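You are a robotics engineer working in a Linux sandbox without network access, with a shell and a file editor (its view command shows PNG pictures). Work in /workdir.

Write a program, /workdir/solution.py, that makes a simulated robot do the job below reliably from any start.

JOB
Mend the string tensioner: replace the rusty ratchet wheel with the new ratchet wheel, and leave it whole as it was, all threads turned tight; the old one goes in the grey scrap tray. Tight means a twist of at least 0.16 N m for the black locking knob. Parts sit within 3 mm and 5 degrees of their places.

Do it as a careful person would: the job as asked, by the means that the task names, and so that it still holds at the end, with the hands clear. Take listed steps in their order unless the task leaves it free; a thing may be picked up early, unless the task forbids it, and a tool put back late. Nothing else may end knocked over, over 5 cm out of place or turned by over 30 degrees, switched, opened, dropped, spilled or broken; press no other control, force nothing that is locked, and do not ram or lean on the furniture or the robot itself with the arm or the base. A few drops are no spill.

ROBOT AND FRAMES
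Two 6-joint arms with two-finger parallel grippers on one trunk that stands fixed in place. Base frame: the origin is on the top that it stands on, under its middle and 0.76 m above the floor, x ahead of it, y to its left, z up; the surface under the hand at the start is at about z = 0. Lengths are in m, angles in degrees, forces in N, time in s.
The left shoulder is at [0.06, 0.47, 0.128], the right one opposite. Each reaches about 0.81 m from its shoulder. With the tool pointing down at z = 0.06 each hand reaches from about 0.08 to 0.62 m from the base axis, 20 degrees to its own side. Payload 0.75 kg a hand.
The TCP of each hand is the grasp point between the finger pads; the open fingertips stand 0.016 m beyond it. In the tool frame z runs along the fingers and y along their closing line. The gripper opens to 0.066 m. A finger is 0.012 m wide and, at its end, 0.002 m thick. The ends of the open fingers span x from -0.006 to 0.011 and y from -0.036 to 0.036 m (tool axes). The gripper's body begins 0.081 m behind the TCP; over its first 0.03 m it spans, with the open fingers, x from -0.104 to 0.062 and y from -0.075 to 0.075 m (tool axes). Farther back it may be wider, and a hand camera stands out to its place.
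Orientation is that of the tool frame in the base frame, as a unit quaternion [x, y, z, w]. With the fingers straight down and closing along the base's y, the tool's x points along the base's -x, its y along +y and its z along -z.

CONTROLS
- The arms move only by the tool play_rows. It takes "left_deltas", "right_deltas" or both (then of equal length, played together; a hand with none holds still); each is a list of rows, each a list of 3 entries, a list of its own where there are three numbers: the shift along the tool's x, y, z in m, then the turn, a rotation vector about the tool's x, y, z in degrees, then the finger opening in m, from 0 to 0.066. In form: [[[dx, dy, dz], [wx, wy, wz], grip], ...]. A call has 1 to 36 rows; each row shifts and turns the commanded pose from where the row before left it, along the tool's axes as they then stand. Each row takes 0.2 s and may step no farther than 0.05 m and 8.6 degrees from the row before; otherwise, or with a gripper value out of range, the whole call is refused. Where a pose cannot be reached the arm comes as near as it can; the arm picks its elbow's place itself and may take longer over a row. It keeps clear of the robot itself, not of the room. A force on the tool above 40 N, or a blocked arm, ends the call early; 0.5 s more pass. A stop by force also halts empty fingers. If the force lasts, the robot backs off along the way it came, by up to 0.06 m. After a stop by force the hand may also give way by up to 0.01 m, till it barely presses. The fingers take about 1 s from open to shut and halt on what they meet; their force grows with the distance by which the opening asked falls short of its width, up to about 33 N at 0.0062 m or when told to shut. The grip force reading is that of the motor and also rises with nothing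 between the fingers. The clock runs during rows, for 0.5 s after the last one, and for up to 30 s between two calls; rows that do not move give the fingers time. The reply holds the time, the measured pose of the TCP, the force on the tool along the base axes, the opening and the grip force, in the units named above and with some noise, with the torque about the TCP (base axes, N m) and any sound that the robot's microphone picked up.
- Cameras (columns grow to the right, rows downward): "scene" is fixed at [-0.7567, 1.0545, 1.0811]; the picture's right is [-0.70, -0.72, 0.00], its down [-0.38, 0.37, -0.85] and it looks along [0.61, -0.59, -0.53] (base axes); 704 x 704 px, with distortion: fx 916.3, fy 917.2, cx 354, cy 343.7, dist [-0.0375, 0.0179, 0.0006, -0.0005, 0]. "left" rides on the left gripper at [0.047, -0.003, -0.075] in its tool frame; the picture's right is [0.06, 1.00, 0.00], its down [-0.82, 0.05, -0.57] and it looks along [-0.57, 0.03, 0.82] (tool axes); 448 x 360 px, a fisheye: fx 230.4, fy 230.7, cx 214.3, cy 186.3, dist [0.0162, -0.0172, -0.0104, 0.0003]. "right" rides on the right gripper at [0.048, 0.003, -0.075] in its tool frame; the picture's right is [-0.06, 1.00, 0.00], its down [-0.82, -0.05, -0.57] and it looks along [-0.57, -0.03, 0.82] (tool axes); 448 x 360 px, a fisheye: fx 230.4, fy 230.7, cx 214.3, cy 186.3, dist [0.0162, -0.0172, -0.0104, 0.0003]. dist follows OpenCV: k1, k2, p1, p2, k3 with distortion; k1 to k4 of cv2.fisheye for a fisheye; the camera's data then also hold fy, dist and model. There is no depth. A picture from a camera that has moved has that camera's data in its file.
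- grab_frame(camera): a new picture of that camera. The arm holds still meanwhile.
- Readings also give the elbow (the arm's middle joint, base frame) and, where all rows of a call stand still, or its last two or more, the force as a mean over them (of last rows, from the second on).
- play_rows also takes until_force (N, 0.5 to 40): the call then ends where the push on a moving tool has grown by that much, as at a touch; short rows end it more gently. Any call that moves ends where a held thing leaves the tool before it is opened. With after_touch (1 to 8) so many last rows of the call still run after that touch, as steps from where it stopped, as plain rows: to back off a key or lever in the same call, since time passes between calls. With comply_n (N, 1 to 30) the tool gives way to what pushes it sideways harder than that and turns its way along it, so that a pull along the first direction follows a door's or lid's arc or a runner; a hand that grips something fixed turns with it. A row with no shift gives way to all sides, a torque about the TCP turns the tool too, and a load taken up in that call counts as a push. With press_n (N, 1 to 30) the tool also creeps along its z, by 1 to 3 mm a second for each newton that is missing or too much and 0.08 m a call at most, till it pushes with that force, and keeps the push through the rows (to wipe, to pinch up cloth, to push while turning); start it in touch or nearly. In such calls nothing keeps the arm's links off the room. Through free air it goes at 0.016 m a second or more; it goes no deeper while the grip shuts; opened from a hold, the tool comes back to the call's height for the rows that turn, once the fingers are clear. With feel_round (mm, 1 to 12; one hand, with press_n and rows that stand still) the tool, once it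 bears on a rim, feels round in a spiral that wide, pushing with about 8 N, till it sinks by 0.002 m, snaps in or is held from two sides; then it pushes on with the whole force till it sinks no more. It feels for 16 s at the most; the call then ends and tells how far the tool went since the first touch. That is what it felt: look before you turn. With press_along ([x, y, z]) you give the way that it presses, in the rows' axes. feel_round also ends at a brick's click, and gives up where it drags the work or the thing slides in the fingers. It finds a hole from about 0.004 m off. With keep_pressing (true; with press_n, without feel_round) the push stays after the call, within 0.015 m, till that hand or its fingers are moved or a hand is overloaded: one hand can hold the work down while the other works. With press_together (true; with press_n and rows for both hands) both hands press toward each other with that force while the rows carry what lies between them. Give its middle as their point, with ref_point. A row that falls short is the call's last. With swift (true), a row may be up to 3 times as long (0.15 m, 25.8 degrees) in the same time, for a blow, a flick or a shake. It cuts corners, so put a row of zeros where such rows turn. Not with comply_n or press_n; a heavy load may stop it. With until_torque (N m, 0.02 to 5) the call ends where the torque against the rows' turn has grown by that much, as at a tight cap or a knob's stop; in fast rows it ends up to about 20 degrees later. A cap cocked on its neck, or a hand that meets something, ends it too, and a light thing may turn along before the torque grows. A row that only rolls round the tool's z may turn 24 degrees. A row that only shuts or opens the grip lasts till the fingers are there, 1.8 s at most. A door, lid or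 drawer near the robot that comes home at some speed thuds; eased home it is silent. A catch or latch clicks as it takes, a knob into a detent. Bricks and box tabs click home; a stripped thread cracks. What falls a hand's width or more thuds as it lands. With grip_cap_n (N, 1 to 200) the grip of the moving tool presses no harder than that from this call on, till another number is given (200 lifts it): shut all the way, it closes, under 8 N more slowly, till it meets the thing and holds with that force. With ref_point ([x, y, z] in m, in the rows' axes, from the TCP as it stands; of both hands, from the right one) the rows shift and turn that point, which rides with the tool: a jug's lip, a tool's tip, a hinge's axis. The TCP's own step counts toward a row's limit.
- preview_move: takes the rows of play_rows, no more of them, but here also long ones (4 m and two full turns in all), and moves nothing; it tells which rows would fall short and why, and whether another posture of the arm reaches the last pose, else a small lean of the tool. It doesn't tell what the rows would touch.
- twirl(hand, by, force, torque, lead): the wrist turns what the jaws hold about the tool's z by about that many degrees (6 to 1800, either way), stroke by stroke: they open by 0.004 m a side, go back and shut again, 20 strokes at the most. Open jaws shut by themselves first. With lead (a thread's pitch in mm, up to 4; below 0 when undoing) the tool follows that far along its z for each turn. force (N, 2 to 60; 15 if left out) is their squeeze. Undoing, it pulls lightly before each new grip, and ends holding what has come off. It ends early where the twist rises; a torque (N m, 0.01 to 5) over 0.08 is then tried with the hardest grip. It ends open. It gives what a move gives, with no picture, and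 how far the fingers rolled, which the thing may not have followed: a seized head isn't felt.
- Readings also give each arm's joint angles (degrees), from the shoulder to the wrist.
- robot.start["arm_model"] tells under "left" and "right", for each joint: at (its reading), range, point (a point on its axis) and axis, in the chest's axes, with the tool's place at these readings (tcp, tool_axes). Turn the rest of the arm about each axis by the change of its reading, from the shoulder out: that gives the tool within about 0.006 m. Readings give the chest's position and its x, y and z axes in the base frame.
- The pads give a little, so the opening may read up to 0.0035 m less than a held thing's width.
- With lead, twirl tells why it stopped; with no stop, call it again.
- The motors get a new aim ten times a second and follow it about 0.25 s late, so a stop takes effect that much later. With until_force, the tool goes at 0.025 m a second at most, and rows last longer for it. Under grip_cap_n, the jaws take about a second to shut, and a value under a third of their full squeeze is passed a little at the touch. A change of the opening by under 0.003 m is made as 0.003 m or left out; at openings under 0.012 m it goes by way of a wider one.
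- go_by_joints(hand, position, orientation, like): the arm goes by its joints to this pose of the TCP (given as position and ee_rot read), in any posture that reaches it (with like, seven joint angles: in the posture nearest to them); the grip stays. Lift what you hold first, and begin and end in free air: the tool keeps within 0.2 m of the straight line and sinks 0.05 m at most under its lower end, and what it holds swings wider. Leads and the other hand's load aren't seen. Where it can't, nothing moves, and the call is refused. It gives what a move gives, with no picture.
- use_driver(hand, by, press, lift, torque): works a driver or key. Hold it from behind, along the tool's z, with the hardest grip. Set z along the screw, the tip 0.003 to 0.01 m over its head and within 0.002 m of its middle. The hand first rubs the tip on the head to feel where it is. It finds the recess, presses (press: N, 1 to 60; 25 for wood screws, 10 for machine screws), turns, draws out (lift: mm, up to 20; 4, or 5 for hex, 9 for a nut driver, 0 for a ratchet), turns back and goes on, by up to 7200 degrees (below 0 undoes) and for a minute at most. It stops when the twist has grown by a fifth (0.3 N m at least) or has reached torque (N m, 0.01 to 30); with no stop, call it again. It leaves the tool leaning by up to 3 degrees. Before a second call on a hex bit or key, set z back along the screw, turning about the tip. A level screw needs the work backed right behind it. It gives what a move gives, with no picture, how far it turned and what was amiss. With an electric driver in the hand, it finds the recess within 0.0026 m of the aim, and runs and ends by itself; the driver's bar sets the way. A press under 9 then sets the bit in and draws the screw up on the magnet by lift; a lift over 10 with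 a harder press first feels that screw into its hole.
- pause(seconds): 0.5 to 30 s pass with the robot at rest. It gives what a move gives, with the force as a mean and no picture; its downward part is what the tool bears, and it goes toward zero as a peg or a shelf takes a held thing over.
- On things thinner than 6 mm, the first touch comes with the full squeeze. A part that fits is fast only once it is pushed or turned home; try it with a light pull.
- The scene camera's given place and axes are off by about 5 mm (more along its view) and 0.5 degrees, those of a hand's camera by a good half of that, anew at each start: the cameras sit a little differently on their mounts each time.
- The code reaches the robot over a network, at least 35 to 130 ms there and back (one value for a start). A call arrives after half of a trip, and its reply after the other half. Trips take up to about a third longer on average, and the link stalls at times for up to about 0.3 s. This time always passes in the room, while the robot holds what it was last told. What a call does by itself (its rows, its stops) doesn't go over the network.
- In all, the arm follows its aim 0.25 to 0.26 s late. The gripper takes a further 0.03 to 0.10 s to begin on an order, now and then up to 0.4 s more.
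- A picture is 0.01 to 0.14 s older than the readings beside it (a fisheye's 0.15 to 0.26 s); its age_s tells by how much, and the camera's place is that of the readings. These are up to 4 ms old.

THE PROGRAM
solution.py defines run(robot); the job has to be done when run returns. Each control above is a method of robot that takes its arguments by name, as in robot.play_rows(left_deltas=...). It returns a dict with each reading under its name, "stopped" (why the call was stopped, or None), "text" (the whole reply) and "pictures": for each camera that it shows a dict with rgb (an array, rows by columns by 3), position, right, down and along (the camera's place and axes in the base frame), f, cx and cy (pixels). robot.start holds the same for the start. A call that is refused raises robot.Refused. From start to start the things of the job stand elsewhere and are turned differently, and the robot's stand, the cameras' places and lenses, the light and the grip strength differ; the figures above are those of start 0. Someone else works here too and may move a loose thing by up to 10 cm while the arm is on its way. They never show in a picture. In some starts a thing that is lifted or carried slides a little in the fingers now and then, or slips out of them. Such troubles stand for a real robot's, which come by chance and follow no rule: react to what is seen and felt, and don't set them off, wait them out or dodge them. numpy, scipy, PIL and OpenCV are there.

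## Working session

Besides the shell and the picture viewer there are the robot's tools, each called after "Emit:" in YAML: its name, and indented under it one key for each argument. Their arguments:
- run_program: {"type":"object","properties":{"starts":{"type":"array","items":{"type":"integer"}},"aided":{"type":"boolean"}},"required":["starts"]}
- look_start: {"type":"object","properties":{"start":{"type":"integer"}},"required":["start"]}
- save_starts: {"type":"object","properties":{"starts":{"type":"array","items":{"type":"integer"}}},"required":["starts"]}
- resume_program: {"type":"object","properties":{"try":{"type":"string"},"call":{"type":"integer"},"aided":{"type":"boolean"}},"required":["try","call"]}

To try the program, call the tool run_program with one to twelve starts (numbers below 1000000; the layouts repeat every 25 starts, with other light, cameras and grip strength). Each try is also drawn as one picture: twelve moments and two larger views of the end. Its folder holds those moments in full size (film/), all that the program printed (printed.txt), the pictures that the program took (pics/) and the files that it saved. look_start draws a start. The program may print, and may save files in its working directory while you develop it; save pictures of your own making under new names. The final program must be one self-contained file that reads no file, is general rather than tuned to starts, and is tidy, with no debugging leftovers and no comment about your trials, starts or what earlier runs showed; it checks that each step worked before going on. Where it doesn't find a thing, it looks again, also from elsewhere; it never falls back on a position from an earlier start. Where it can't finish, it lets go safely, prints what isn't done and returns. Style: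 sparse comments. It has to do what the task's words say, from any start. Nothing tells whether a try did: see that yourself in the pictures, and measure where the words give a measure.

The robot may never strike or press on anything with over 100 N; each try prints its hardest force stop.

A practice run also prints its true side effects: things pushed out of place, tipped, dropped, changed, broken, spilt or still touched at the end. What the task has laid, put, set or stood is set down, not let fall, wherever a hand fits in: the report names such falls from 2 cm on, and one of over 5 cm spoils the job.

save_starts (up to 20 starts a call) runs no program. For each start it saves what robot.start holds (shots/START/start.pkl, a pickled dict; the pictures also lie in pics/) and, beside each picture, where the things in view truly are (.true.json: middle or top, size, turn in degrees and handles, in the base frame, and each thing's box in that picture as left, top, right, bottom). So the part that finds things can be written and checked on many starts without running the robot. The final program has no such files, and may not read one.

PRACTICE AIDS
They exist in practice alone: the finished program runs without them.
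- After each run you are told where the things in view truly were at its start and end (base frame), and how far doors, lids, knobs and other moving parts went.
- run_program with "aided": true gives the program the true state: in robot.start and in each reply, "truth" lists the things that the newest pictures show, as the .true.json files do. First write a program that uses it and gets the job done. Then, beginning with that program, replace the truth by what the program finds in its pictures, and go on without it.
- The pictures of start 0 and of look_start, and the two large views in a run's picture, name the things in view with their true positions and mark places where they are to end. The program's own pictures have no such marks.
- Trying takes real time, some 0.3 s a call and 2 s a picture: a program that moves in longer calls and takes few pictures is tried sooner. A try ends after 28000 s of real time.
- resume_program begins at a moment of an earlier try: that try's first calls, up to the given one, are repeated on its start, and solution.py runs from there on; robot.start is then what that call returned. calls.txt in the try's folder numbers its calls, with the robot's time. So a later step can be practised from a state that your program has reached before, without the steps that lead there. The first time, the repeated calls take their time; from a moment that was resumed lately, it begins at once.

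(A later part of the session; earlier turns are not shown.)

Emit:
run_program:
  starts: [1025,1026,1027,1028,1029,1030,1031,1032]
  aided: true

```text
start 1025: the program ran to its end; ended at 1063 s after 563 calls; force stops 0; side effects: none; picture: runs/045_start1025/film.png
truly, at the start (base frame, m): tensioner base middle [0.29, -0.054, 0.061], turned -76.0 degrees; new ratchet wheel middle [0.217, 0.25, 0.016], turned 8.0 degrees; brass drum half middle [0.29, -0.054, 0.052], turned -76.0 degrees; blue drum half middle [0.29, -0.054, 0.066], turned -76.0 degrees; white nylon collar middle [0.29, -0.054, 0.081], turned -76.0 degrees; red hand wheel middle [0.29, -0.054, 0.098], turned -76.0 degrees; black locking knob middle [0.29, -0.054, 0.12], turned -76.0 degrees; rusty ratchet wheel middle [0.29, -0.054, 0.038], turned -76.0 degrees; winder scrap top [0.295, -0.33, 0.004], turned -114.0 degrees; grey scrap tray middle [0.295, -0.33, 0.016], turned -114.0 degrees; string hook middle [0.403, 0.603, 0.006], turned 96.0 degrees; stringing awl middle [0.396, 0.667, 0.006], turned 70.0 degrees; tensioner leaflet middle [0.536, -0.091, 0.133], turned -85.0 degrees; purple racket string middle [0.64, 0.457, 0.001]; spare part board middle [0.244, 0.222, 0.01], turned -98.0 degrees; torn-off packet strip middle [0.615, 0.664, 0.0], its own corners [[0.664, 0.639, 0.0], [0.669, 0.658, 0.0], [0.565, 0.688, 0.0], [0.56, 0.67, 0.0]], 100% lying open
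truly, at the end (base frame, m): tensioner base middle [0.29, -0.055, 0.061], turned -76.0 degrees; new ratchet wheel middle [0.29, -0.054, 0.038], turned -9.0 degrees; brass drum half middle [0.29, -0.054, 0.052], turned 12.0 degrees; blue drum half middle [0.29, -0.055, 0.066], turned -150.0 degrees; red hand wheel middle [0.29, -0.054, 0.098], turned -76.0 degrees; black locking knob middle [0.29, -0.055, 0.12], turned -61.0 degrees; rusty ratchet wheel middle [0.294, -0.328, 0.012], turned 155.0 degrees; winder scrap top [0.295, -0.33, 0.004], turned -114.0 degrees; grey scrap tray middle [0.295, -0.33, 0.016], turned -114.0 degrees; spare part board middle [0.244, 0.222, 0.01], turned -98.0 degrees; string hook middle [0.403, 0.603, 0.006], turned 96.0 degrees; stringing awl middle [0.396, 0.667, 0.006], turned 70.0 degrees; tensioner leaflet middle [0.536, -0.091, 0.133], turned -85.0 degrees
Trying again: the blue drum half is not where it should be.
Trying again: the blue drum half is not where it should be.
Trying again: the brass drum half is not where it should be.
done

start 1026: the program ran to its end; ended at 643 s after 299 calls; force stops 0; side effects: winder lower on the floor; picture: runs/045_start1026/film.png
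truly, at the start (base frame, m): tensioner base middle [0.191, -0.048, 0.061], turned -97.0 degrees; new ratchet wheel middle [0.123, 0.212, 0.015], turned 118.0 degrees; brass drum half middle [0.191, -0.048, 0.052], turned -97.0 degrees; blue drum half middle [0.191, -0.048, 0.066], turned -97.0 degrees; white nylon collar middle [0.191, -0.048, 0.081], turned -97.0 degrees; red hand wheel middle [0.191, -0.048, 0.098], turned -97.0 degrees; black locking knob middle [0.191, -0.048, 0.12], turned -97.0 degrees; rusty ratchet wheel middle [0.191, -0.048, 0.038], turned -97.0 degrees; winder scrap top [0.219, -0.352, 0.004], turned -58.0 degrees; purple racket string middle [0.54, 0.457, 0.001]; string hook middle [0.303, 0.603, 0.006], turned 96.0 degrees; stringing awl middle [0.296, 0.667, 0.006], turned 70.0 degrees; grey scrap tray middle [0.219, -0.352, 0.016], turned -58.0 degrees; torn-off packet strip middle [0.515, 0.664, 0.0], its own corners [[0.564, 0.639, 0.0], [0.569, 0.658, 0.0], [0.465, 0.688, 0.0], [0.46, 0.67, 0.0]], 100% lying open; green-grip racket middle [0.599, 0.344, 0.011], turned 86.0 degrees; clipper lever middle [0.408, 0.772, 0.013], turned to -0.0 degrees (shut 0.0, open 16.0)
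truly, at the end (base frame, m): tensioner base middle [0.191, -0.048, 0.061], turned -97.0 degrees; new ratchet wheel middle [0.123, 0.212, 0.015], turned 118.0 degrees; blue drum half middle [0.281, -0.13, 0.007], turned 171.0 degrees; white nylon collar middle [0.139, -0.172, 0.008], turned -112.0 degrees; red hand wheel middle [0.219, -0.224, 0.009], turned -100.0 degrees; black locking knob middle [0.123, -0.223, 0.013], turned -121.0 degrees; rusty ratchet wheel middle [0.191, -0.048, 0.038], turned -97.0 degrees; winder scrap top [0.219, -0.352, 0.004], turned -58.0 degrees; grey scrap tray middle [0.219, -0.352, 0.016], turned -58.0 degrees; spare part board middle [0.17, 0.207, 0.01], turned -67.0 degrees; purple racket string middle [0.54, 0.457, 0.001]; string hook middle [0.303, 0.603, 0.006], turned 96.0 degrees; stringing awl middle [0.296, 0.667, 0.006], turned 70.0 degrees; tensioner leaflet middle [0.434, -0.052, 0.133], turned -94.0 degrees; green-grip racket middle [0.599, 0.344, 0.011], turned 86.0 degrees
truly, parts that move: clipper lever turns from 0 (shut) to 16 (open) degrees: -0 at the start, -0 to -0 on the way, -0 at the end
Trying again: the blue drum half is not where it should be.
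Trying again: the brass drum half is not where it should be.
<run_path>.Trouble: the brass drum half was not found ['run', 'test', 'run', 'persist', 'recover', 'limited', 'search']

start 1027: the program ran to its end; ended at 897 s after 429 calls; force stops 0; side effects: none; picture: runs/045_start1027/film.png
truly, at the start (base frame, m): tensioner base middle [0.2, -0.021, 0.061], turned -57.0 degrees; new ratchet wheel middle [0.198, 0.234, 0.015], turned 53.0 degrees; brass drum half middle [0.2, -0.021, 0.052], turned -57.0 degrees; blue drum half middle [0.2, -0.021, 0.066], turned -57.0 degrees; white nylon collar middle [0.2, -0.021, 0.081], turned -57.0 degrees; red hand wheel middle [0.2, -0.021, 0.098], turned -57.0 degrees; black locking knob middle [0.2, -0.021, 0.12], turned -57.0 degrees; rusty ratchet wheel middle [0.2, -0.021, 0.038], turned -57.0 degrees; winder scrap top [0.235, -0.272, 0.004], turned -56.0 degrees; grey scrap tray middle [0.235, -0.272, 0.016], turned -56.0 degrees; purple racket string middle [0.54, 0.457, 0.001]; string hook middle [0.303, 0.603, 0.006], turned 96.0 degrees; stringing awl middle [0.296, 0.667, 0.006], turned 70.0 degrees; tensioner leaflet middle [0.441, -0.108, 0.133], turned -90.0 degrees; torn-off packet strip middle [0.514, 0.664, 0.0], its own corners [[0.563, 0.64, 0.0], [0.569, 0.658, 0.0], [0.465, 0.688, 0.0], [0.46, 0.67, 0.0]], 100% lying open; green-grip racket middle [0.599, 0.345, 0.011], turned 86.0 degrees
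truly, at the end (base frame, m): tensioner base middle [0.2, -0.021, 0.061], turned -57.0 degrees; new ratchet wheel middle [0.197, 0.118, 0.026], turned -7.0 degrees; brass drum half middle [0.089, -0.084, 0.007], turned -63.0 degrees; blue drum half middle [0.141, -0.162, 0.007], turned -159.0 degrees; white nylon collar middle [0.214, -0.169, 0.008], turned -80.0 degrees; red hand wheel middle [0.067, -0.157, 0.009], turned -63.0 degrees; black locking knob middle [0.033, -0.224, 0.013], turned -50.0 degrees; rusty ratchet wheel middle [0.234, -0.274, 0.012], turned -147.0 degrees; winder scrap top [0.235, -0.272, 0.004], turned -56.0 degrees; grey scrap tray middle [0.235, -0.272, 0.016], turned -56.0 degrees; spare part board middle [0.141, 0.226, 0.01], turned -113.0 degrees; string hook middle [0.303, 0.603, 0.006], turned 96.0 degrees; purple racket string middle [0.54, 0.457, 0.001]; stringing awl middle [0.296, 0.667, 0.006], turned 70.0 degrees; tensioner leaflet middle [0.441, -0.108, 0.133], turned -90.0 degrees; green-grip racket middle [0.599, 0.345, 0.011], turned 86.0 degrees
Trying again: the brass drum half is not where it should be.
Trying again: the brass drum half is not where it should be.
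Trying again: the new ratchet wheel is not where it should be.
Trying again: the new ratchet wheel is not where it should be.
<run_path>.Trouble: the new ratchet wheel was not found ['run', 'test', 'run', 'persist', 'recover', 'limited', 'search']

start 1028: the program ran to its end; ended at 1038 s after 570 calls; force stops 0; side effects: none; picture: runs/045_start1028/film.png
truly, at the start (base frame, m): tensioner base middle [0.178, 0.022, 0.061], turned -106.0 degrees; new ratchet wheel middle [0.16, 0.214, 0.016], turned -70.0 degrees; brass drum half middle [0.178, 0.022, 0.052], turned -106.0 degrees; blue drum half middle [0.178, 0.022, 0.066], turned -106.0 degrees; white nylon collar middle [0.178, 0.022, 0.081], turned -106.0 degrees; red hand wheel middle [0.178, 0.022, 0.098], turned -106.0 degrees; black locking knob middle [0.178, 0.022, 0.12], turned -106.0 degrees; rusty ratchet wheel middle [0.178, 0.022, 0.038], turned -106.0 degrees; winder scrap top [0.264, -0.348, 0.004], turned -110.0 degrees; tensioner leaflet middle [0.491, -0.186, 0.133], turned -99.0 degrees; string hook middle [0.353, 0.603, 0.006], turned 96.0 degrees; stringing awl middle [0.346, 0.667, 0.006], turned 70.0 degrees; grey scrap tray middle [0.264, -0.348, 0.016], turned -110.0 degrees; purple racket string middle [0.59, 0.457, 0.001]; torn-off packet strip middle [0.564, 0.664, 0.0], its own corners [[0.613, 0.64, 0.0], [0.619, 0.658, 0.0], [0.515, 0.688, 0.0], [0.51, 0.67, 0.0]], 100% lying open; clipper lever middle [0.458, 0.772, 0.013], turned to -0.0 degrees (shut 0.0, open 16.0)
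truly, at the end (base frame, m): tensioner base middle [0.178, 0.022, 0.061], turned -106.0 degrees; new ratchet wheel middle [0.178, 0.023, 0.038], turned 102.0 degrees; brass drum half middle [0.179, 0.022, 0.052], turned 119.0 degrees; blue drum half middle [0.178, 0.022, 0.066], turned -105.0 degrees; white nylon collar middle [0.178, 0.022, 0.081], turned -103.0 degrees; red hand wheel middle [0.178, 0.022, 0.098], turned -114.0 degrees; black locking knob middle [0.178, 0.022, 0.12], turned 69.0 degrees; rusty ratchet wheel middle [0.263, -0.346, 0.012], turned -130.0 degrees; winder scrap top [0.264, -0.348, 0.004], turned -110.0 degrees; grey scrap tray middle [0.264, -0.348, 0.016], turned -110.0 degrees; spare part board middle [0.191, 0.209, 0.01], turned -94.0 degrees; string hook middle [0.353, 0.603, 0.006], turned 96.0 degrees; tensioner leaflet middle [0.491, -0.186, 0.133], turned -99.0 degrees; purple racket string middle [0.59, 0.457, 0.001]
truly, parts that move: clipper lever turns from 0 (shut) to 16 (open) degrees: -0 at the start, -0 to -0 on the way, -0 at the end
Trying again: the brass drum half is not where it should be.
Trying again: the brass drum half is not where it should be.
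Trying again: the rusty ratchet wheel is not where it should be.
Trying again: the rusty ratchet wheel is held askew.
Trying again: the rusty ratchet wheel is not where it should be.
Trying again: the rusty ratchet wheel is held askew.
Trying again: the new ratchet wheel is not where it should be.
done

start 1029: the program ran to its end; ended at 990 s after 549 calls; force stops 0; side effects: none; picture: runs/045_start1029/film.png
truly, at the start (base frame, m): tensioner base middle [0.229, 0.041, 0.061], turned -119.0 degrees; new ratchet wheel middle [0.297, 0.283, 0.015], turned 126.0 degrees; brass drum half middle [0.229, 0.041, 0.052], turned -119.0 degrees; blue drum half middle [0.229, 0.041, 0.066], turned -119.0 degrees; red hand wheel middle [0.229, 0.041, 0.098], turned -119.0 degrees; black locking knob middle [0.229, 0.041, 0.12], turned -119.0 degrees; rusty ratchet wheel middle [0.229, 0.041, 0.038], turned -119.0 degrees; winder scrap top [0.343, -0.312, 0.004], turned -93.0 degrees; tensioner leaflet middle [0.543, -0.074, 0.133], turned -93.0 degrees; grey scrap tray middle [0.343, -0.312, 0.016], turned -93.0 degrees; spare part board middle [0.255, 0.25, 0.01], turned -99.0 degrees
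truly, at the end (base frame, m): tensioner base middle [0.228, 0.041, 0.061], turned -120.0 degrees; new ratchet wheel middle [0.228, 0.041, 0.038], turned 110.0 degrees; brass drum half middle [0.228, 0.041, 0.052], turned -180.0 degrees; blue drum half middle [0.228, 0.042, 0.066], turned 142.0 degrees; white nylon collar middle [0.228, 0.041, 0.081], turned -98.0 degrees; red hand wheel middle [0.228, 0.041, 0.098], turned -128.0 degrees; black locking knob middle [0.228, 0.041, 0.12], turned 138.0 degrees; rusty ratchet wheel middle [0.343, -0.309, 0.012], turned 178.0 degrees; winder scrap top [0.343, -0.312, 0.004], turned -93.0 degrees; spare part board middle [0.255, 0.251, 0.01], turned -99.0 degrees; grey scrap tray middle [0.343, -0.312, 0.016], turned -93.0 degrees; string hook middle [0.403, 0.603, 0.006], turned 96.0 degrees; stringing awl middle [0.396, 0.667, 0.006], turned 70.0 degrees
Trying again: the blue drum half is not where it should be.
Trying again: the blue drum half is not where it should be.
Trying again: the brass drum half is not where it should be.
Trying again: the brass drum half is not where it should be.
Trying again: the new ratchet wheel is not where it should be.
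Trying again: the brass drum half is not where it should be.
done

start 1030: the program ran to its end; ended at 1135 s after 616 calls; force stops 0; side effects: winder lower was dropped, not set down; winder worn was dropped, not set down; picture: runs/045_start1030/film.png
truly, at the start (base frame, m): tensioner base middle [0.207, -0.035, 0.061], turned -145.0 degrees; new ratchet wheel middle [0.206, 0.229, 0.015], turned -122.0 degrees; brass drum half middle [0.207, -0.035, 0.052], turned -145.0 degrees; blue drum half middle [0.207, -0.035, 0.066], turned -145.0 degrees; white nylon collar middle [0.207, -0.035, 0.081], turned -145.0 degrees; red hand wheel middle [0.207, -0.035, 0.098], turned -145.0 degrees; black locking knob middle [0.207, -0.035, 0.12], turned -145.0 degrees; rusty ratchet wheel middle [0.207, -0.035, 0.038], turned -145.0 degrees; winder scrap top [0.311, -0.327, 0.004], turned -86.0 degrees; grey scrap tray middle [0.311, -0.327, 0.016], turned -86.0 degrees; string hook middle [0.403, 0.603, 0.006], turned 96.0 degrees; stringing awl middle [0.396, 0.667, 0.006], turned 70.0 degrees; purple racket string middle [0.64, 0.457, 0.001]; tensioner leaflet middle [0.524, -0.028, 0.133], turned -95.0 degrees; spare part board middle [0.261, 0.233, 0.01], turned -112.0 degrees; clipper lever middle [0.508, 0.772, 0.013], turned to -0.0 degrees (shut 0.0, open 16.0)
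truly, at the end (base frame, m): tensioner base middle [0.207, -0.036, 0.061], turned -145.0 degrees; new ratchet wheel middle [0.207, -0.035, 0.038], turned -174.0 degrees; brass drum half middle [0.208, -0.035, 0.052], turned -100.0 degrees; blue drum half middle [0.208, -0.036, 0.066], turned -105.0 degrees; white nylon collar middle [0.207, -0.035, 0.081], turned -131.0 degrees; red hand wheel middle [0.207, -0.035, 0.098], turned 156.0 degrees; black locking knob middle [0.207, -0.036, 0.12], turned -172.0 degrees; rusty ratchet wheel middle [0.311, -0.325, 0.012], turned -71.0 degrees; winder scrap top [0.311, -0.327, 0.004], turned -86.0 degrees; grey scrap tray middle [0.311, -0.327, 0.016], turned -86.0 degrees; spare part board middle [0.261, 0.233, 0.01], turned -113.0 degrees; string hook middle [0.403, 0.603, 0.006], turned 96.0 degrees; stringing awl middle [0.396, 0.667, 0.006], turned 70.0 degrees
truly, parts that move: clipper lever turns from 0 (shut) to 16 (open) degrees: -0 at the start, -0 to -0 on the way, -0 at the end
Trying again: the brass drum half is not where it should be.
Trying again: the brass drum half is not where it should be.
Trying again: the rusty ratchet wheel is not where it should be.
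Trying again: the rusty ratchet wheel is held askew.
Trying again: the rusty ratchet wheel is not where it should be.
Trying again: the new ratchet wheel is not where it should be.
done

start 1031: the program ran to its end; ended at 930 s after 521 calls; force stops 0; side effects: none; picture: runs/045_start1031/film.png
truly, at the start (base frame, m): tensioner base middle [0.164, -0.066, 0.061], turned -76.0 degrees; new ratchet wheel middle [0.227, 0.272, 0.015], turned -77.0 degrees; brass drum half middle [0.164, -0.066, 0.052], turned -76.0 degrees; blue drum half middle [0.164, -0.066, 0.066], turned -76.0 degrees; white nylon collar middle [0.164, -0.066, 0.081], turned -76.0 degrees; red hand wheel middle [0.164, -0.066, 0.098], turned -76.0 degrees; black locking knob middle [0.164, -0.066, 0.12], turned -76.0 degrees; rusty ratchet wheel middle [0.164, -0.066, 0.038], turned -76.0 degrees; winder scrap top [0.305, -0.309, 0.004], turned -91.0 degrees; string hook middle [0.403, 0.603, 0.006], turned 96.0 degrees; stringing awl middle [0.396, 0.667, 0.006], turned 70.0 degrees; grey scrap tray middle [0.305, -0.309, 0.016], turned -91.0 degrees; spare part board middle [0.273, 0.267, 0.01], turned -67.0 degrees; tensioner leaflet middle [0.52, -0.155, 0.133], turned -89.0 degrees
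truly, at the end (base frame, m): tensioner base middle [0.164, -0.066, 0.061], turned -76.0 degrees; new ratchet wheel middle [0.165, -0.066, 0.038], turned 168.0 degrees; brass drum half middle [0.165, -0.066, 0.052], turned -76.0 degrees; blue drum half middle [0.165, -0.066, 0.066], turned -67.0 degrees; white nylon collar middle [0.164, -0.066, 0.081], turned -76.0 degrees; red hand wheel middle [0.165, -0.066, 0.098], turned -77.0 degrees; black locking knob middle [0.164, -0.066, 0.12], turned -80.0 degrees; rusty ratchet wheel middle [0.303, -0.308, 0.012], turned 178.0 degrees; winder scrap top [0.305, -0.309, 0.004], turned -91.0 degrees; grey scrap tray middle [0.305, -0.309, 0.016], turned -91.0 degrees; spare part board middle [0.273, 0.267, 0.01], turned -67.0 degrees; string hook middle [0.403, 0.603, 0.006], turned 96.0 degrees; stringing awl middle [0.396, 0.667, 0.006], turned 70.0 degrees; tensioner leaflet middle [0.52, -0.155, 0.133], turned -89.0 degrees
Trying again: the blue drum half is not where it should be.
Trying again: the brass drum half is not where it should be.
Trying again: the new ratchet wheel is not where it should be.
Trying again: the blue drum half is not where it should be.
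Trying again: the blue drum half is held askew.
done

start 1032: the program ran to its end; ended at 1040 s after 569 calls; force stops 0; side effects: none; picture: runs/045_start1032/film.png
truly, at the start (base frame, m): tensioner base middle [0.202, -0.097, 0.061], turned -101.0 degrees; new ratchet wheel middle [0.241, 0.255, 0.016], turned -43.0 degrees; brass drum half middle [0.202, -0.097, 0.052], turned -101.0 degrees; blue drum half middle [0.202, -0.097, 0.066], turned -101.0 degrees; white nylon collar middle [0.202, -0.097, 0.081], turned -101.0 degrees; red hand wheel middle [0.202, -0.097, 0.098], turned -101.0 degrees; black locking knob middle [0.202, -0.097, 0.12], turned -101.0 degrees; rusty ratchet wheel middle [0.202, -0.097, 0.038], turned -101.0 degrees; winder scrap top [0.299, -0.337, 0.004], turned -63.0 degrees; string hook middle [0.403, 0.603, 0.006], turned 96.0 degrees; stringing awl middle [0.396, 0.667, 0.006], turned 70.0 degrees; grey scrap tray middle [0.299, -0.337, 0.016], turned -63.0 degrees; purple racket string middle [0.64, 0.457, 0.001]; spare part board middle [0.212, 0.246, 0.01], turned -124.0 degrees; torn-off packet strip middle [0.614, 0.664, 0.0], its own corners [[0.663, 0.64, 0.0], [0.669, 0.658, 0.0], [0.565, 0.688, 0.0], [0.56, 0.67, 0.0]], 100% lying open; clipper lever middle [0.508, 0.772, 0.013], turned to -0.0 degrees (shut 0.0, open 16.0)
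truly, at the end (base frame, m): tensioner base middle [0.202, -0.097, 0.061], turned -101.0 degrees; new ratchet wheel middle [0.202, -0.097, 0.038], turned -154.0 degrees; brass drum half middle [0.203, -0.097, 0.052], turned 159.0 degrees; blue drum half middle [0.202, -0.097, 0.066], turned -100.0 degrees; white nylon collar middle [0.202, -0.096, 0.081], turned -100.0 degrees; red hand wheel middle [0.202, -0.097, 0.098], turned -101.0 degrees; black locking knob middle [0.202, -0.097, 0.12], turned -116.0 degrees; rusty ratchet wheel middle [0.299, -0.336, 0.012], turned -151.0 degrees; winder scrap top [0.299, -0.337, 0.004], turned -63.0 degrees; grey scrap tray middle [0.299, -0.337, 0.016], turned -63.0 degrees; spare part board middle [0.211, 0.246, 0.01], turned -124.0 degrees; string hook middle [0.403, 0.603, 0.006], turned 96.0 degrees; stringing awl middle [0.396, 0.667, 0.006], turned 70.0 degrees; tensioner leaflet middle [0.512, -0.095, 0.133], turned -92.0 degrees
truly, parts that move: clipper lever turns from 0 (shut) to 16 (open) degrees: -0 at the start, -0 to -0 on the way, -0 at the end
Trying again: the brass drum half is not where it should be.
Trying again: the brass drum half is not where it should be.
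Trying again: the rusty ratchet wheel is not where it should be.
Trying again: the new ratchet wheel is not where it should be.
done
```

```bash
cd /workdir; for s in 1026 1027 1030; do echo "## $s"; grep -n -B4 -A8 "INJECTED" runs/045_start$s/notes.txt | cut -c1-190 | tail -45; tail -4 runs/045_start$s/notes.txt | cut -c1-190; done
```

```text
## 1026
36-133   270 persist ===== 3 white nylon collar T[139.0 -172.0 8.0] t0
37-136   274 refit blue drum [183.2 -43.6 73.4] tilt [0.0 0.0] moved 0.4 q 0.86 T[191.0 -48.0 66.0] t0
38-139   278 refit blue drum [182.9 -43.7 73.2] tilt [0.0 0.0] moved 0.4 q 0.83 T[191.0 -48.0 66.0] t0
39-139   278 reach_round right [-0.9 0.4 -0.6] pitch -0
40:145   289 send INJECTED   [189.5 -126.1 141.7] F [-0.  0.  3.]
41-145   289 !! check_hold the blue drum half is not where it should be q 0.83
42-161   324 confirm blue drum [275.0 -124.4 12.7] True q 0.90 T[281.0 -130.0 7.0] t180 UPENDED
43-161   324 search blue drum half [274.6 -124.0 13.8] T[281.0 -130.0 7.0] t180
44-161   324 recover ok
45-161   324 persist ===== 4 blue drum half T[281.0 -130.0 7.0] t180
46-164   328 refit brass dru [183.3 -43.6 58.7] tilt [0.0 0.0] moved 0.4 q 0.57 T[191.0 -48.0 52.0] t0
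47-167   333 refit brass dru [183.1 -43.7 58.8] tilt [0.0 0.0] moved 0.2 q 0.63 T[191.0 -48.0 52.0] t0
48-167   333 reach_round right [-0.8 -1.3 1.9] pitch -0
49:173   344 send INJECTED   [187.6 -115.3 152.4] F [-0. -1.  2.]
50-173   344 !! check_hold the brass drum half is not where it should be q 0.63
51-180   355 confirm brass dru [183.1 -43.7 59.0] False q 0.03 T[-924.0 -94.0 -736.0] t90
52-298   641 !! search the brass drum half was not found q 0.38
173   344 send INJECTED   [187.6 -115.3 152.4] F [-0. -1.  2.]
173   344 !! check_hold the brass drum half is not where it should be q 0.63
180   355 confirm brass dru [183.1 -43.7 59.0] False q 0.03 T[-924.0 -94.0 -736.0] t90
298   641 !! search the brass drum half was not found q 0.38
## 1027
55-181   343 recover ok
56-184   346 refit brass dru [209.9 -24.2 57.6] tilt [0.0 0.0] moved 0.4 q 0.61 T[200.0 -21.0 52.0] t0
57-187   350 refit brass dru [210.2 -24.5 58.9] tilt [0.0 0.0] moved 0.6 q 0.68 T[200.0 -21.0 52.0] t0
58-187   350 reach_round right [-1.4 -2.1 -0.4] pitch 0
59:193   361 send INJECTED   [209.0 -99.3 149.8] F [-0. -0.  3.]
60-193   361 !! check_hold the brass drum half is not where it should be q 0.68
61-200   373 confirm brass dru [209.8 -24.9 59.0] False q 0.05 T[89.0 -84.0 7.0] t0
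62-215   405 confirm brass dru [96.7 -85.1 10.3] True q 0.73 T[89.0 -84.0 7.0] t0
63-215   405 search brass drum half [98.0 -85.6 12.8] T[89.0 -84.0 7.0] t0
64-215   405 recover ok
65-215   405 persist ===== 5 brass drum half T[89.0 -84.0 7.0] t0
66-218   409 refit rusty rat [209.8 -25.4 44.0] tilt [0.0 0.0] moved 1.1 q 0.54 T[200.0 -21.0 38.0] t0
67-221   413 refit rusty rat [209.5 -25.4 45.0] tilt [0.0 0.0] moved 0.5 q 0.52 T[200.0 -21.0 38.0] t0
--
80-261   489 refit new ratch [212.9 229.7 22.9] tilt [15.5 -6.1] moved 0.9 q 0.58 T[198.0 234.0 15.0] t17
81-263   494 lower True off [0.7 -1.8 1.3] F [ 1. -1.  4.]
82-264   494 refit new ratch [212.8 229.7 23.0] tilt [15.3 -6.3] moved 0.1 q 0.59 T[198.0 234.0 15.0] t17
83-264   494 reach_round left [0.2 0.8 0.8] pitch -1
84:270   504 send INJECTED   [215.3 51.4 145.1] F [-0.  0.  2.]
85-270   504 !! check_hold the new ratchet wheel is not where it should be q 0.59
86-279   523 confirm new ratch [209.8 -25.1 45.0] False q 0.22 T[197.0 118.0 26.0] t99
87-341   682 confirm new ratch [206.5 107.2 28.8] False q 0.32 T[197.0 118.0 26.0] t99
88-358   720 confirm new ratch [106.8 -1.7 34.4] False q 0.46 T[197.0 118.0 26.0] t99
89-374   761 confirm new ratch [216.9 -425.5 47.7] False q 0.32 T[197.0 118.0 26.0] t99
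90-419   873 confirm new ratch [74.7 37.8 14.8] False q 0.55 T[197.0 118.0 26.0] t99
91-428   894 !! search the new ratchet wheel was not found q 0.47
358   720 confirm new ratch [106.8 -1.7 34.4] False q 0.46 T[197.0 118.0 26.0] t99
374   761 confirm new ratch [216.9 -425.5 47.7] False q 0.32 T[197.0 118.0 26.0] t99
419   873 confirm new ratch [74.7 37.8 14.8] False q 0.55 T[197.0 118.0 26.0] t99
428   894 !! search the new ratchet wheel was not found q 0.47
## 1030
63-214   402 search brass drum half [228.1 -133.3 23.8] T[215.0 -120.0 19.0] t133
64-214   402 recover ok
65-220   412 refit brass dru [228.7 -134.8 22.4] tilt [23.2 -34.6] moved 2.1 q 0.80 T[215.0 -120.0 19.0] t133
66-222   416 lower True off [0.5 0.1 -0.5] F [2. 1. 4.]
67-223   416 refit brass dru [228.6 -135.1 22.4] tilt [22.9 -34.8] moved 0.3 q 0.80 T[215.0 -120.0 19.0] t133
68-223   416 reach_round right [-1.7 -0.4 2.0] pitch -28
--
72-234   435 persist ===== 5 brass drum half T[317.0 -151.0 7.0] t180
73-237   440 refit rusty rat [219.5 -43.9 44.6] tilt [0.0 0.0] moved 0.7 q 0.52 T[207.0 -35.0 38.0] t0
74-240   445 refit rusty rat [219.4 -43.9 45.5] tilt [0.0 0.0] moved 0.6 q 0.54 T[207.0 -35.0 38.0] t0
75-240   445 reach_round right [0.4 -0.2 0.2] pitch -0
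76:246   455 send INJECTED   [232.0 -138.9 124.9] F [-0. -0.  3.]
77-246   455 !! check_hold the rusty ratchet wheel is not where it should be q 0.54
78-262   492 confirm rusty rat [224.7 -97.3 34.2] True q 0.60 T[213.0 -87.0 30.0] t0
79-262   492 search rusty ratchet wheel [224.0 -97.0 38.6] T[213.0 -87.0 30.0] t0
80-262   492 recover ok
81-268   504 refit rusty rat [224.4 -97.3 36.1] tilt [0.0 0.0] moved 2.5 q 0.59 T[213.0 -87.0 30.0] t0
82-271   509 send in row 10 the force on the tool change [227.1 -101.1 40.5] F [0. 0. 6.]
83-271   509 lower True off [0.2 1.1 1.0] F [0. 0. 6.]
84-272   509 refit rusty rat [224.8 -97.3 37.0] tilt [0.0 0.0] moved 1.0 q 0.65 T[213.0 -87.0 30.0] t0
85-272   509 reach_round right [1.0 0.1 0.9] pitch 14
86-275   513 !! bring the rusty ratchet wheel is held askew q 0.65
87:279   521 send INJECTED   [224.3 -149.2 114.8] F [-0.  0.  2.]
88-279   521 !! check_hold the rusty ratchet wheel is not where it should be q 0.65
89-295   555 confirm rusty rat [224.4 -113.4 34.7] True q 0.59 T[214.0 -103.0 30.0] t0
90-295   555 search rusty ratchet wheel [223.9 -112.4 37.0] T[214.0 -103.0 30.0] t0
91-295   555 recover ok
92-298   564 refit rusty rat [224.3 -113.1 37.1] tilt [0.0 0.0] moved 0.8 q 0.61 T[214.0 -103.0 30.0] t0
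93-300   568 lower True off [1.0 -0.5 0.4] F [1. 1. 4.]
94-301   568 refit rusty rat [224.5 -113.0 37.6] tilt [0.0 0.0] moved 0.6 q 0.62 T[214.0 -103.0 30.0] t0
95-301   568 reach_round right [1.7 -0.3 0.1] pitch -1
--
100-317   595 refit new ratch [224.1 220.7 23.2] tilt [-13.6 7.6] moved 1.5 q 0.53 T[206.0 229.0 15.0] t17
101-319   599 lower True off [0.7 -2.0 1.4] F [-1. -1.  4.]
102-320   599 refit new ratch [224.5 220.4 22.3] tilt [-14.2 7.0] moved 1.0 q 0.50 T[206.0 229.0 15.0] t17
103-320   599 reach_round left [0.8 1.8 2.3] pitch -3
104:326   608 send INJECTED   [215.5 135.1 75.2] F [1. 1. 3.]
105-326   608 !! check_hold the new ratchet wheel is not where it should be q 0.50
106-342   645 confirm new ratch [218.7 170.7 26.3] True q 0.55 T[201.0 181.0 12.0] t9
107-342   645 search new ratchet wheel [218.9 170.8 20.2] T[201.0 181.0 12.0] t9
108-342   645 recover ok
109-345   652 refit new ratch [219.3 171.0 20.8] tilt [-3.2 -8.5] moved 0.8 q 0.52 T[201.0 181.0 12.0] t9
110-347   656 lower True off [1.2 -1.6 0.8] F [ 0. -2.  4.]
111-348   656 refit new ratch [219.4 170.9 19.8] tilt [-3.5 -8.0] moved 1.1 q 0.50 T[201.0 181.0 12.0] t9
112-348   656 reach_round left [-0.7 -1.0 2.1] pitch -1
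607  1119 refit black loc [218.9 -44.8 133.9] tilt [0.0 0.0] moved 1.3 q 0.67 T[207.0 -36.0 120.0] t0
607  1119 persist ===== 12 black locking knob T[207.0 -36.0 120.0] t0
613  1129 confirm rusty rat [314.3 -337.8 20.4] True q 0.66 T[311.0 -325.0 12.0] t0
613  1129 persist ===== 13 rusty ratchet wheel T[311.0 -325.0 12.0] t0
```

```bash
cd /workdir; sed -n '50,200p' runs/045_start1030/notes.txt | cut -c1-175 | grep -v "^[0-9 ]* refit\|roll"; grep -l "dropped" runs/*/printed.txt runs/*/calls.txt 2>/dev/null
```

```text
161   301 reach_round right [0.0 -0.5 0.2] pitch -0
167   312 send INJECTED   [237.6 -123.0 141.2] F [-2. -2.  1.]
167   312 !! check_hold the brass drum half is not where it should be q 0.62
183   345 confirm brass dru [227.2 -130.6 19.7] True q 0.83 T[216.0 -116.0 21.0] t123 UPENDED
183   345 search brass drum half [229.2 -130.1 25.5] T[216.0 -116.0 21.0] t123
183   345 recover ok
191   357 lower True off [-0.2 -0.2 -0.1] F [2. 0. 4.]
192   357 reach_round right [3.5 -1.3 2.2] pitch 28
197   365 send INJECTED   [235.6 -148.4 44.5] F [ 0. -1.  3.]
197   365 !! check_hold the brass drum half is not where it should be q 0.91
214   402 confirm brass dru [227.1 -134.0 20.9] True q 0.73 T[215.0 -120.0 19.0] t133 UPENDED
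214   402 search brass drum half [228.1 -133.3 23.8] T[215.0 -120.0 19.0] t133
214   402 recover ok
222   416 lower True off [0.5 0.1 -0.5] F [2. 1. 4.]
223   416 reach_round right [-1.7 -0.4 2.0] pitch -28
229   428 in_hand brass dru [324.6 -166.2 54.0] held [-0.9 -0.1 0.6] tilt [-29.3 -0.6] w 46.0 F [1. 1. 2.] q 0.82 T[316.0 -154.0 46.0] t178
231   432 lower True off [0.6 -0.2 1.7] F [ 1. -2.  7.]
234   435 persist ===== 5 brass drum half T[317.0 -151.0 7.0] t180
240   445 reach_round right [0.4 -0.2 0.2] pitch -0
246   455 send INJECTED   [232.0 -138.9 124.9] F [-0. -0.  3.]
246   455 !! check_hold the rusty ratchet wheel is not where it should be q 0.54
262   492 confirm rusty rat [224.7 -97.3 34.2] True q 0.60 T[213.0 -87.0 30.0] t0
262   492 search rusty ratchet wheel [224.0 -97.0 38.6] T[213.0 -87.0 30.0] t0
262   492 recover ok
271   509 send in row 10 the force on the tool change [227.1 -101.1 40.5] F [0. 0. 6.]
271   509 lower True off [0.2 1.1 1.0] F [0. 0. 6.]
272   509 reach_round right [1.0 0.1 0.9] pitch 14
275   513 !! bring the rusty ratchet wheel is held askew q 0.65
279   521 send INJECTED   [224.3 -149.2 114.8] F [-0.  0.  2.]
279   521 !! check_hold the rusty ratchet wheel is not where it should be q 0.65
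295   555 confirm rusty rat [224.4 -113.4 34.7] True q 0.59 T[214.0 -103.0 30.0] t0
295   555 search rusty ratchet wheel [223.9 -112.4 37.0] T[214.0 -103.0 30.0] t0
295   555 recover ok
300   568 lower True off [1.0 -0.5 0.4] F [1. 1. 4.]
301   568 reach_round right [1.7 -0.3 0.1] pitch -1
307   579 in_hand rusty rat [313.5 -340.1 75.8] held [2.6 -0.1 -1.1] tilt [-1.5 -0.2] w 49.8 F [-7. -4. -3.] q 0.69 T[310.0 -328.0 67.0] t2
309   584 lower True off [0.6 1.0 2.1] F [-0. -1. 10.]
312   587 persist ===== 6 rusty ratchet wheel T[311.0 -325.0 12.0] t0
319   599 lower True off [0.7 -2.0 1.4] F [-1. -1.  4.]
320   599 reach_round left [0.8 1.8 2.3] pitch -3
326   608 send INJECTED   [215.5 135.1 75.2] F [1. 1. 3.]
326   608 !! check_hold the new ratchet wheel is not where it should be q 0.50
342   645 confirm new ratch [218.7 170.7 26.3] True q 0.55 T[201.0 181.0 12.0] t9
342   645 search new ratchet wheel [218.9 170.8 20.2] T[201.0 181.0 12.0] t9
342   645 recover ok
347   656 lower True off [1.2 -1.6 0.8] F [ 0. -2.  4.]
348   656 reach_round left [-0.7 -1.0 2.1] pitch -1
354   664 in_hand new ratch [218.5 -43.5 167.7] held [-1.5 0.5 1.9] tilt [-2.6 -0.1] w 51.3 F [-3. 11. -6.] q 0.57 T[206.0 -34.0 159.0] t1
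356   670 aim off [-0.1 -0.6 -0.7]
358   672 in_hand new ratch [219.9 -43.3 122.5] held [-1.6 0.5 2.1] tilt [-2.4 0.1] w 51.3 F [  4. -16.   2.] q 0.63 T[208.0 -34.0 115.0] t1
360   675 send in row 2 (e force on the tool changed  [218.0 -44.9 127.9] F [-0.  1.  8.]
362   681 lower True off [-0.3 -1.4 2.5] F [ 1. -7.  4.]
365   684 persist ===== 7 new ratchet wheel T[207.0 -35.0 38.0] t0
372   700 lower True off [0.3 0.5 0.2] F [2. 1. 4.]
373   700 reach_round right [0.5 -0.9 0.2] pitch -0
380   713 in_hand brass dru [248.0 3.4 273.9] held [0.3 0.1 -0.3] tilt [-0.1 0.1] w 47.5 F [-5. -7. -2.] q 0.88 T[235.0 21.0 273.0] t90
394   742 in_hand brass dru [195.0 86.9 56.3] held [2.9 0.6 -6.6] tilt [-1.8 -0.2] w 47.5 F [-1.  2.  0.] q 0.58 T[179.0 96.0 47.0] t1
397   747 send in row 8 (e force on the tool changed  [194.4 78.0 16.3] F [-1. -1.  7.]
400   750 send in row 3 (e force on the tool changed  [194.6 78.1 16.4] F [-1. -1.  8.]
403   754 send in row 4 (e force on the tool changed  [194.5 78.1 16.4] F [-2.  1.  8.]
404   755 lower False off [-0.2 0.5 6.5] F [-0.  1.  8.]
408   762 in_hand brass dru [349.7 22.0 49.5] held [5.0 0.3 -4.1] tilt [0.2 -0.3] w 46.0 F [-0. -0.  1.] q 0.57 T[335.0 36.0 41.0] t1
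411   766 send in row 7 (e force on the tool changed  [342.3 15.1 16.3] F [1. 0. 7.]
412   768 lower True off [-1.4 -0.1 3.9] F [-1.  1.  8.]
423   786 confirm rusty rat [314.8 -337.4 19.4] True q 0.64 T[311.0 -325.0 12.0] t0
431   801 confirm brass dru [348.4 21.3 14.1] True q 0.62 T[334.0 35.0 7.0] t0
439   815 confirm blue drum [217.4 -223.0 15.1] True q 0.86 T[211.0 -214.0 7.0] t0
445   825 confirm white nyl [145.0 -267.9 16.7] True q 0.91 T[140.0 -261.0 8.0] t0
451   834 confirm red hand  [60.8 -174.9 19.2] True q 0.76 T[53.0 -171.0 9.0] t0
457   843 confirm black loc [104.6 -230.7 26.5] True q 0.72 T[99.0 -225.0 13.0] t0
465   859 confirm brass dru [348.5 21.0 14.7] True q 0.62 T[334.0 35.0 7.0] t0
470   869 lower True off [0.2 -1.1 1.1] F [ 1. -2.  7.]
471   869 reach_round left [-1.3 -0.0 1.9] pitch 0
477   878 in_hand brass dru [220.9 -42.0 157.4] held [0.2 0.3 -0.6] tilt [-0.3 -0.7] w 46.0 F [  4. -13.  -1.] q 0.62 T[209.0 -33.0 150.0] t1
478   880 aim off [-0.2 -0.2 -0.5]
480   883 in_hand brass dru [220.2 -43.4 121.9] held [0.1 0.5 -0.7] tilt [-0.5 -1.0] w 46.0 F [  3. -16.   1.] q 0.67 T[208.0 -34.0 115.0] t2
482   889 send in row 15 he force on the tool changed [216.3 -47.4 62.5] F [-1.  0.  8.]
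483   890 lower True off [-0.1 -2.0 2.7] F [-0.  1.  9.]
486   893 persist ===== 8 brass drum half T[207.0 -35.0 52.0] t0
493   908 lower True off [-0.2 0.2 -0.6] F [1. 1. 4.]
494   908 reach_round right [0.2 -0.7 -1.0] pitch 2
500   917 in_hand blue drum [218.2 -45.2 153.1] held [0.5 0.2 -1.4] tilt [1.4 -0.0] w 46.4 F [-0. -0.  2.] q 0.73 T[206.0 -37.0 146.0] t1
505   929 aim off [-0.3 -0.4 -0.3]
507   932 in_hand blue drum [219.2 -44.7 117.9] held [0.6 0.2 -1.8] tilt [0.6 0.0] w 46.4 F [2. 4. 3.] q 0.73 T[207.0 -36.0 110.0] t1
508   935 lower True off [0.5 0.2 2.1] F [1. 2. 7.]
511   938 persist ===== 9 blue drum half T[207.0 -35.0 66.0] t0
516   948 lower True off [-0.4 1.1 1.5] F [-0.  1.  5.]
517   948 reach_round right [1.5 -1.1 1.7] pitch 1
523   959 in_hand white nyl [217.8 -42.6 155.8] held [0.5 0.0 1.7] tilt [0.3 0.2] w 24.3 F [1. 2. 4.] q 0.68 T[205.0 -34.0 148.0] t0
524   962 aim off [-0.3 -0.4 0.7]
526   965 in_hand white nyl [219.8 -44.5 122.2] held [0.5 0.0 1.6] tilt [-0.6 0.2] w 24.3 F [1. 2. 4.] q 0.83 T[208.0 -36.0 114.0] t0
527   968 lower True off [0.2 0.2 2.0] F [ 2.  3. 10.]
530   971 persist ===== 10 white nylon collar T[207.0 -35.0 81.0] t0
535   982 lower True off [-0.3 0.6 0.9] F [-1.  2.  4.]
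536   982 reach_round right [2.0 0.0 1.5] pitch 1
542   994 in_hand red hand  [219.1 -45.8 156.0] held [1.5 0.0 1.8] tilt [1.3 -0.2] w 50.9 F [-2. -6. -1.] q 0.72 T[207.0 -37.0 147.0] t0
543   997 aim off [-0.3 0.4 0.3]
545  1000 in_hand red hand  [218.5 -43.4 124.5] held [1.4 0.1 1.9] tilt [1.5 -0.3] w 50.9 F [1. 2. 4.] q 0.79 T[206.0 -35.0 115.0] t1
546  1002 lower True off [0.3 0.0 2.4] F [2. 2. 7.]
549  1005 persist ===== 11 red hand wheel T[207.0 -35.0 98.0] t0
554  1013 lower True off [0.1 0.2 0.9] F [-1.  1.  5.]
555  1013 reach_round right [-0.0 -0.7 1.2] pitch -1
561  1022 in_hand black loc [219.7 -43.3 165.8] held [-0.1 0.1 1.2] tilt [-1.0 0.2] w 33.1 F [ -5. -11.  -4.] q 0.75 T[208.0 -34.0 152.0] t1
562  1024 aim off [0.2 -0.3 0.3]
564  1027 send in row 8 (he force on the tool changed [219.4 -44.7 145.1] F [-0. -1.  7.]
566  1028 in_hand black loc [218.8 -44.2 141.5] held [0.3 0.3 1.2] tilt [0.5 0.1] w 33.1 F [-0. -0.  8.] q 0.74 T[207.0 -35.0 128.0] t0
596  1103 send in row 3 (he torque grew by the amount [218.5 -44.4 134.3] F [-0. -1.  6.]
```

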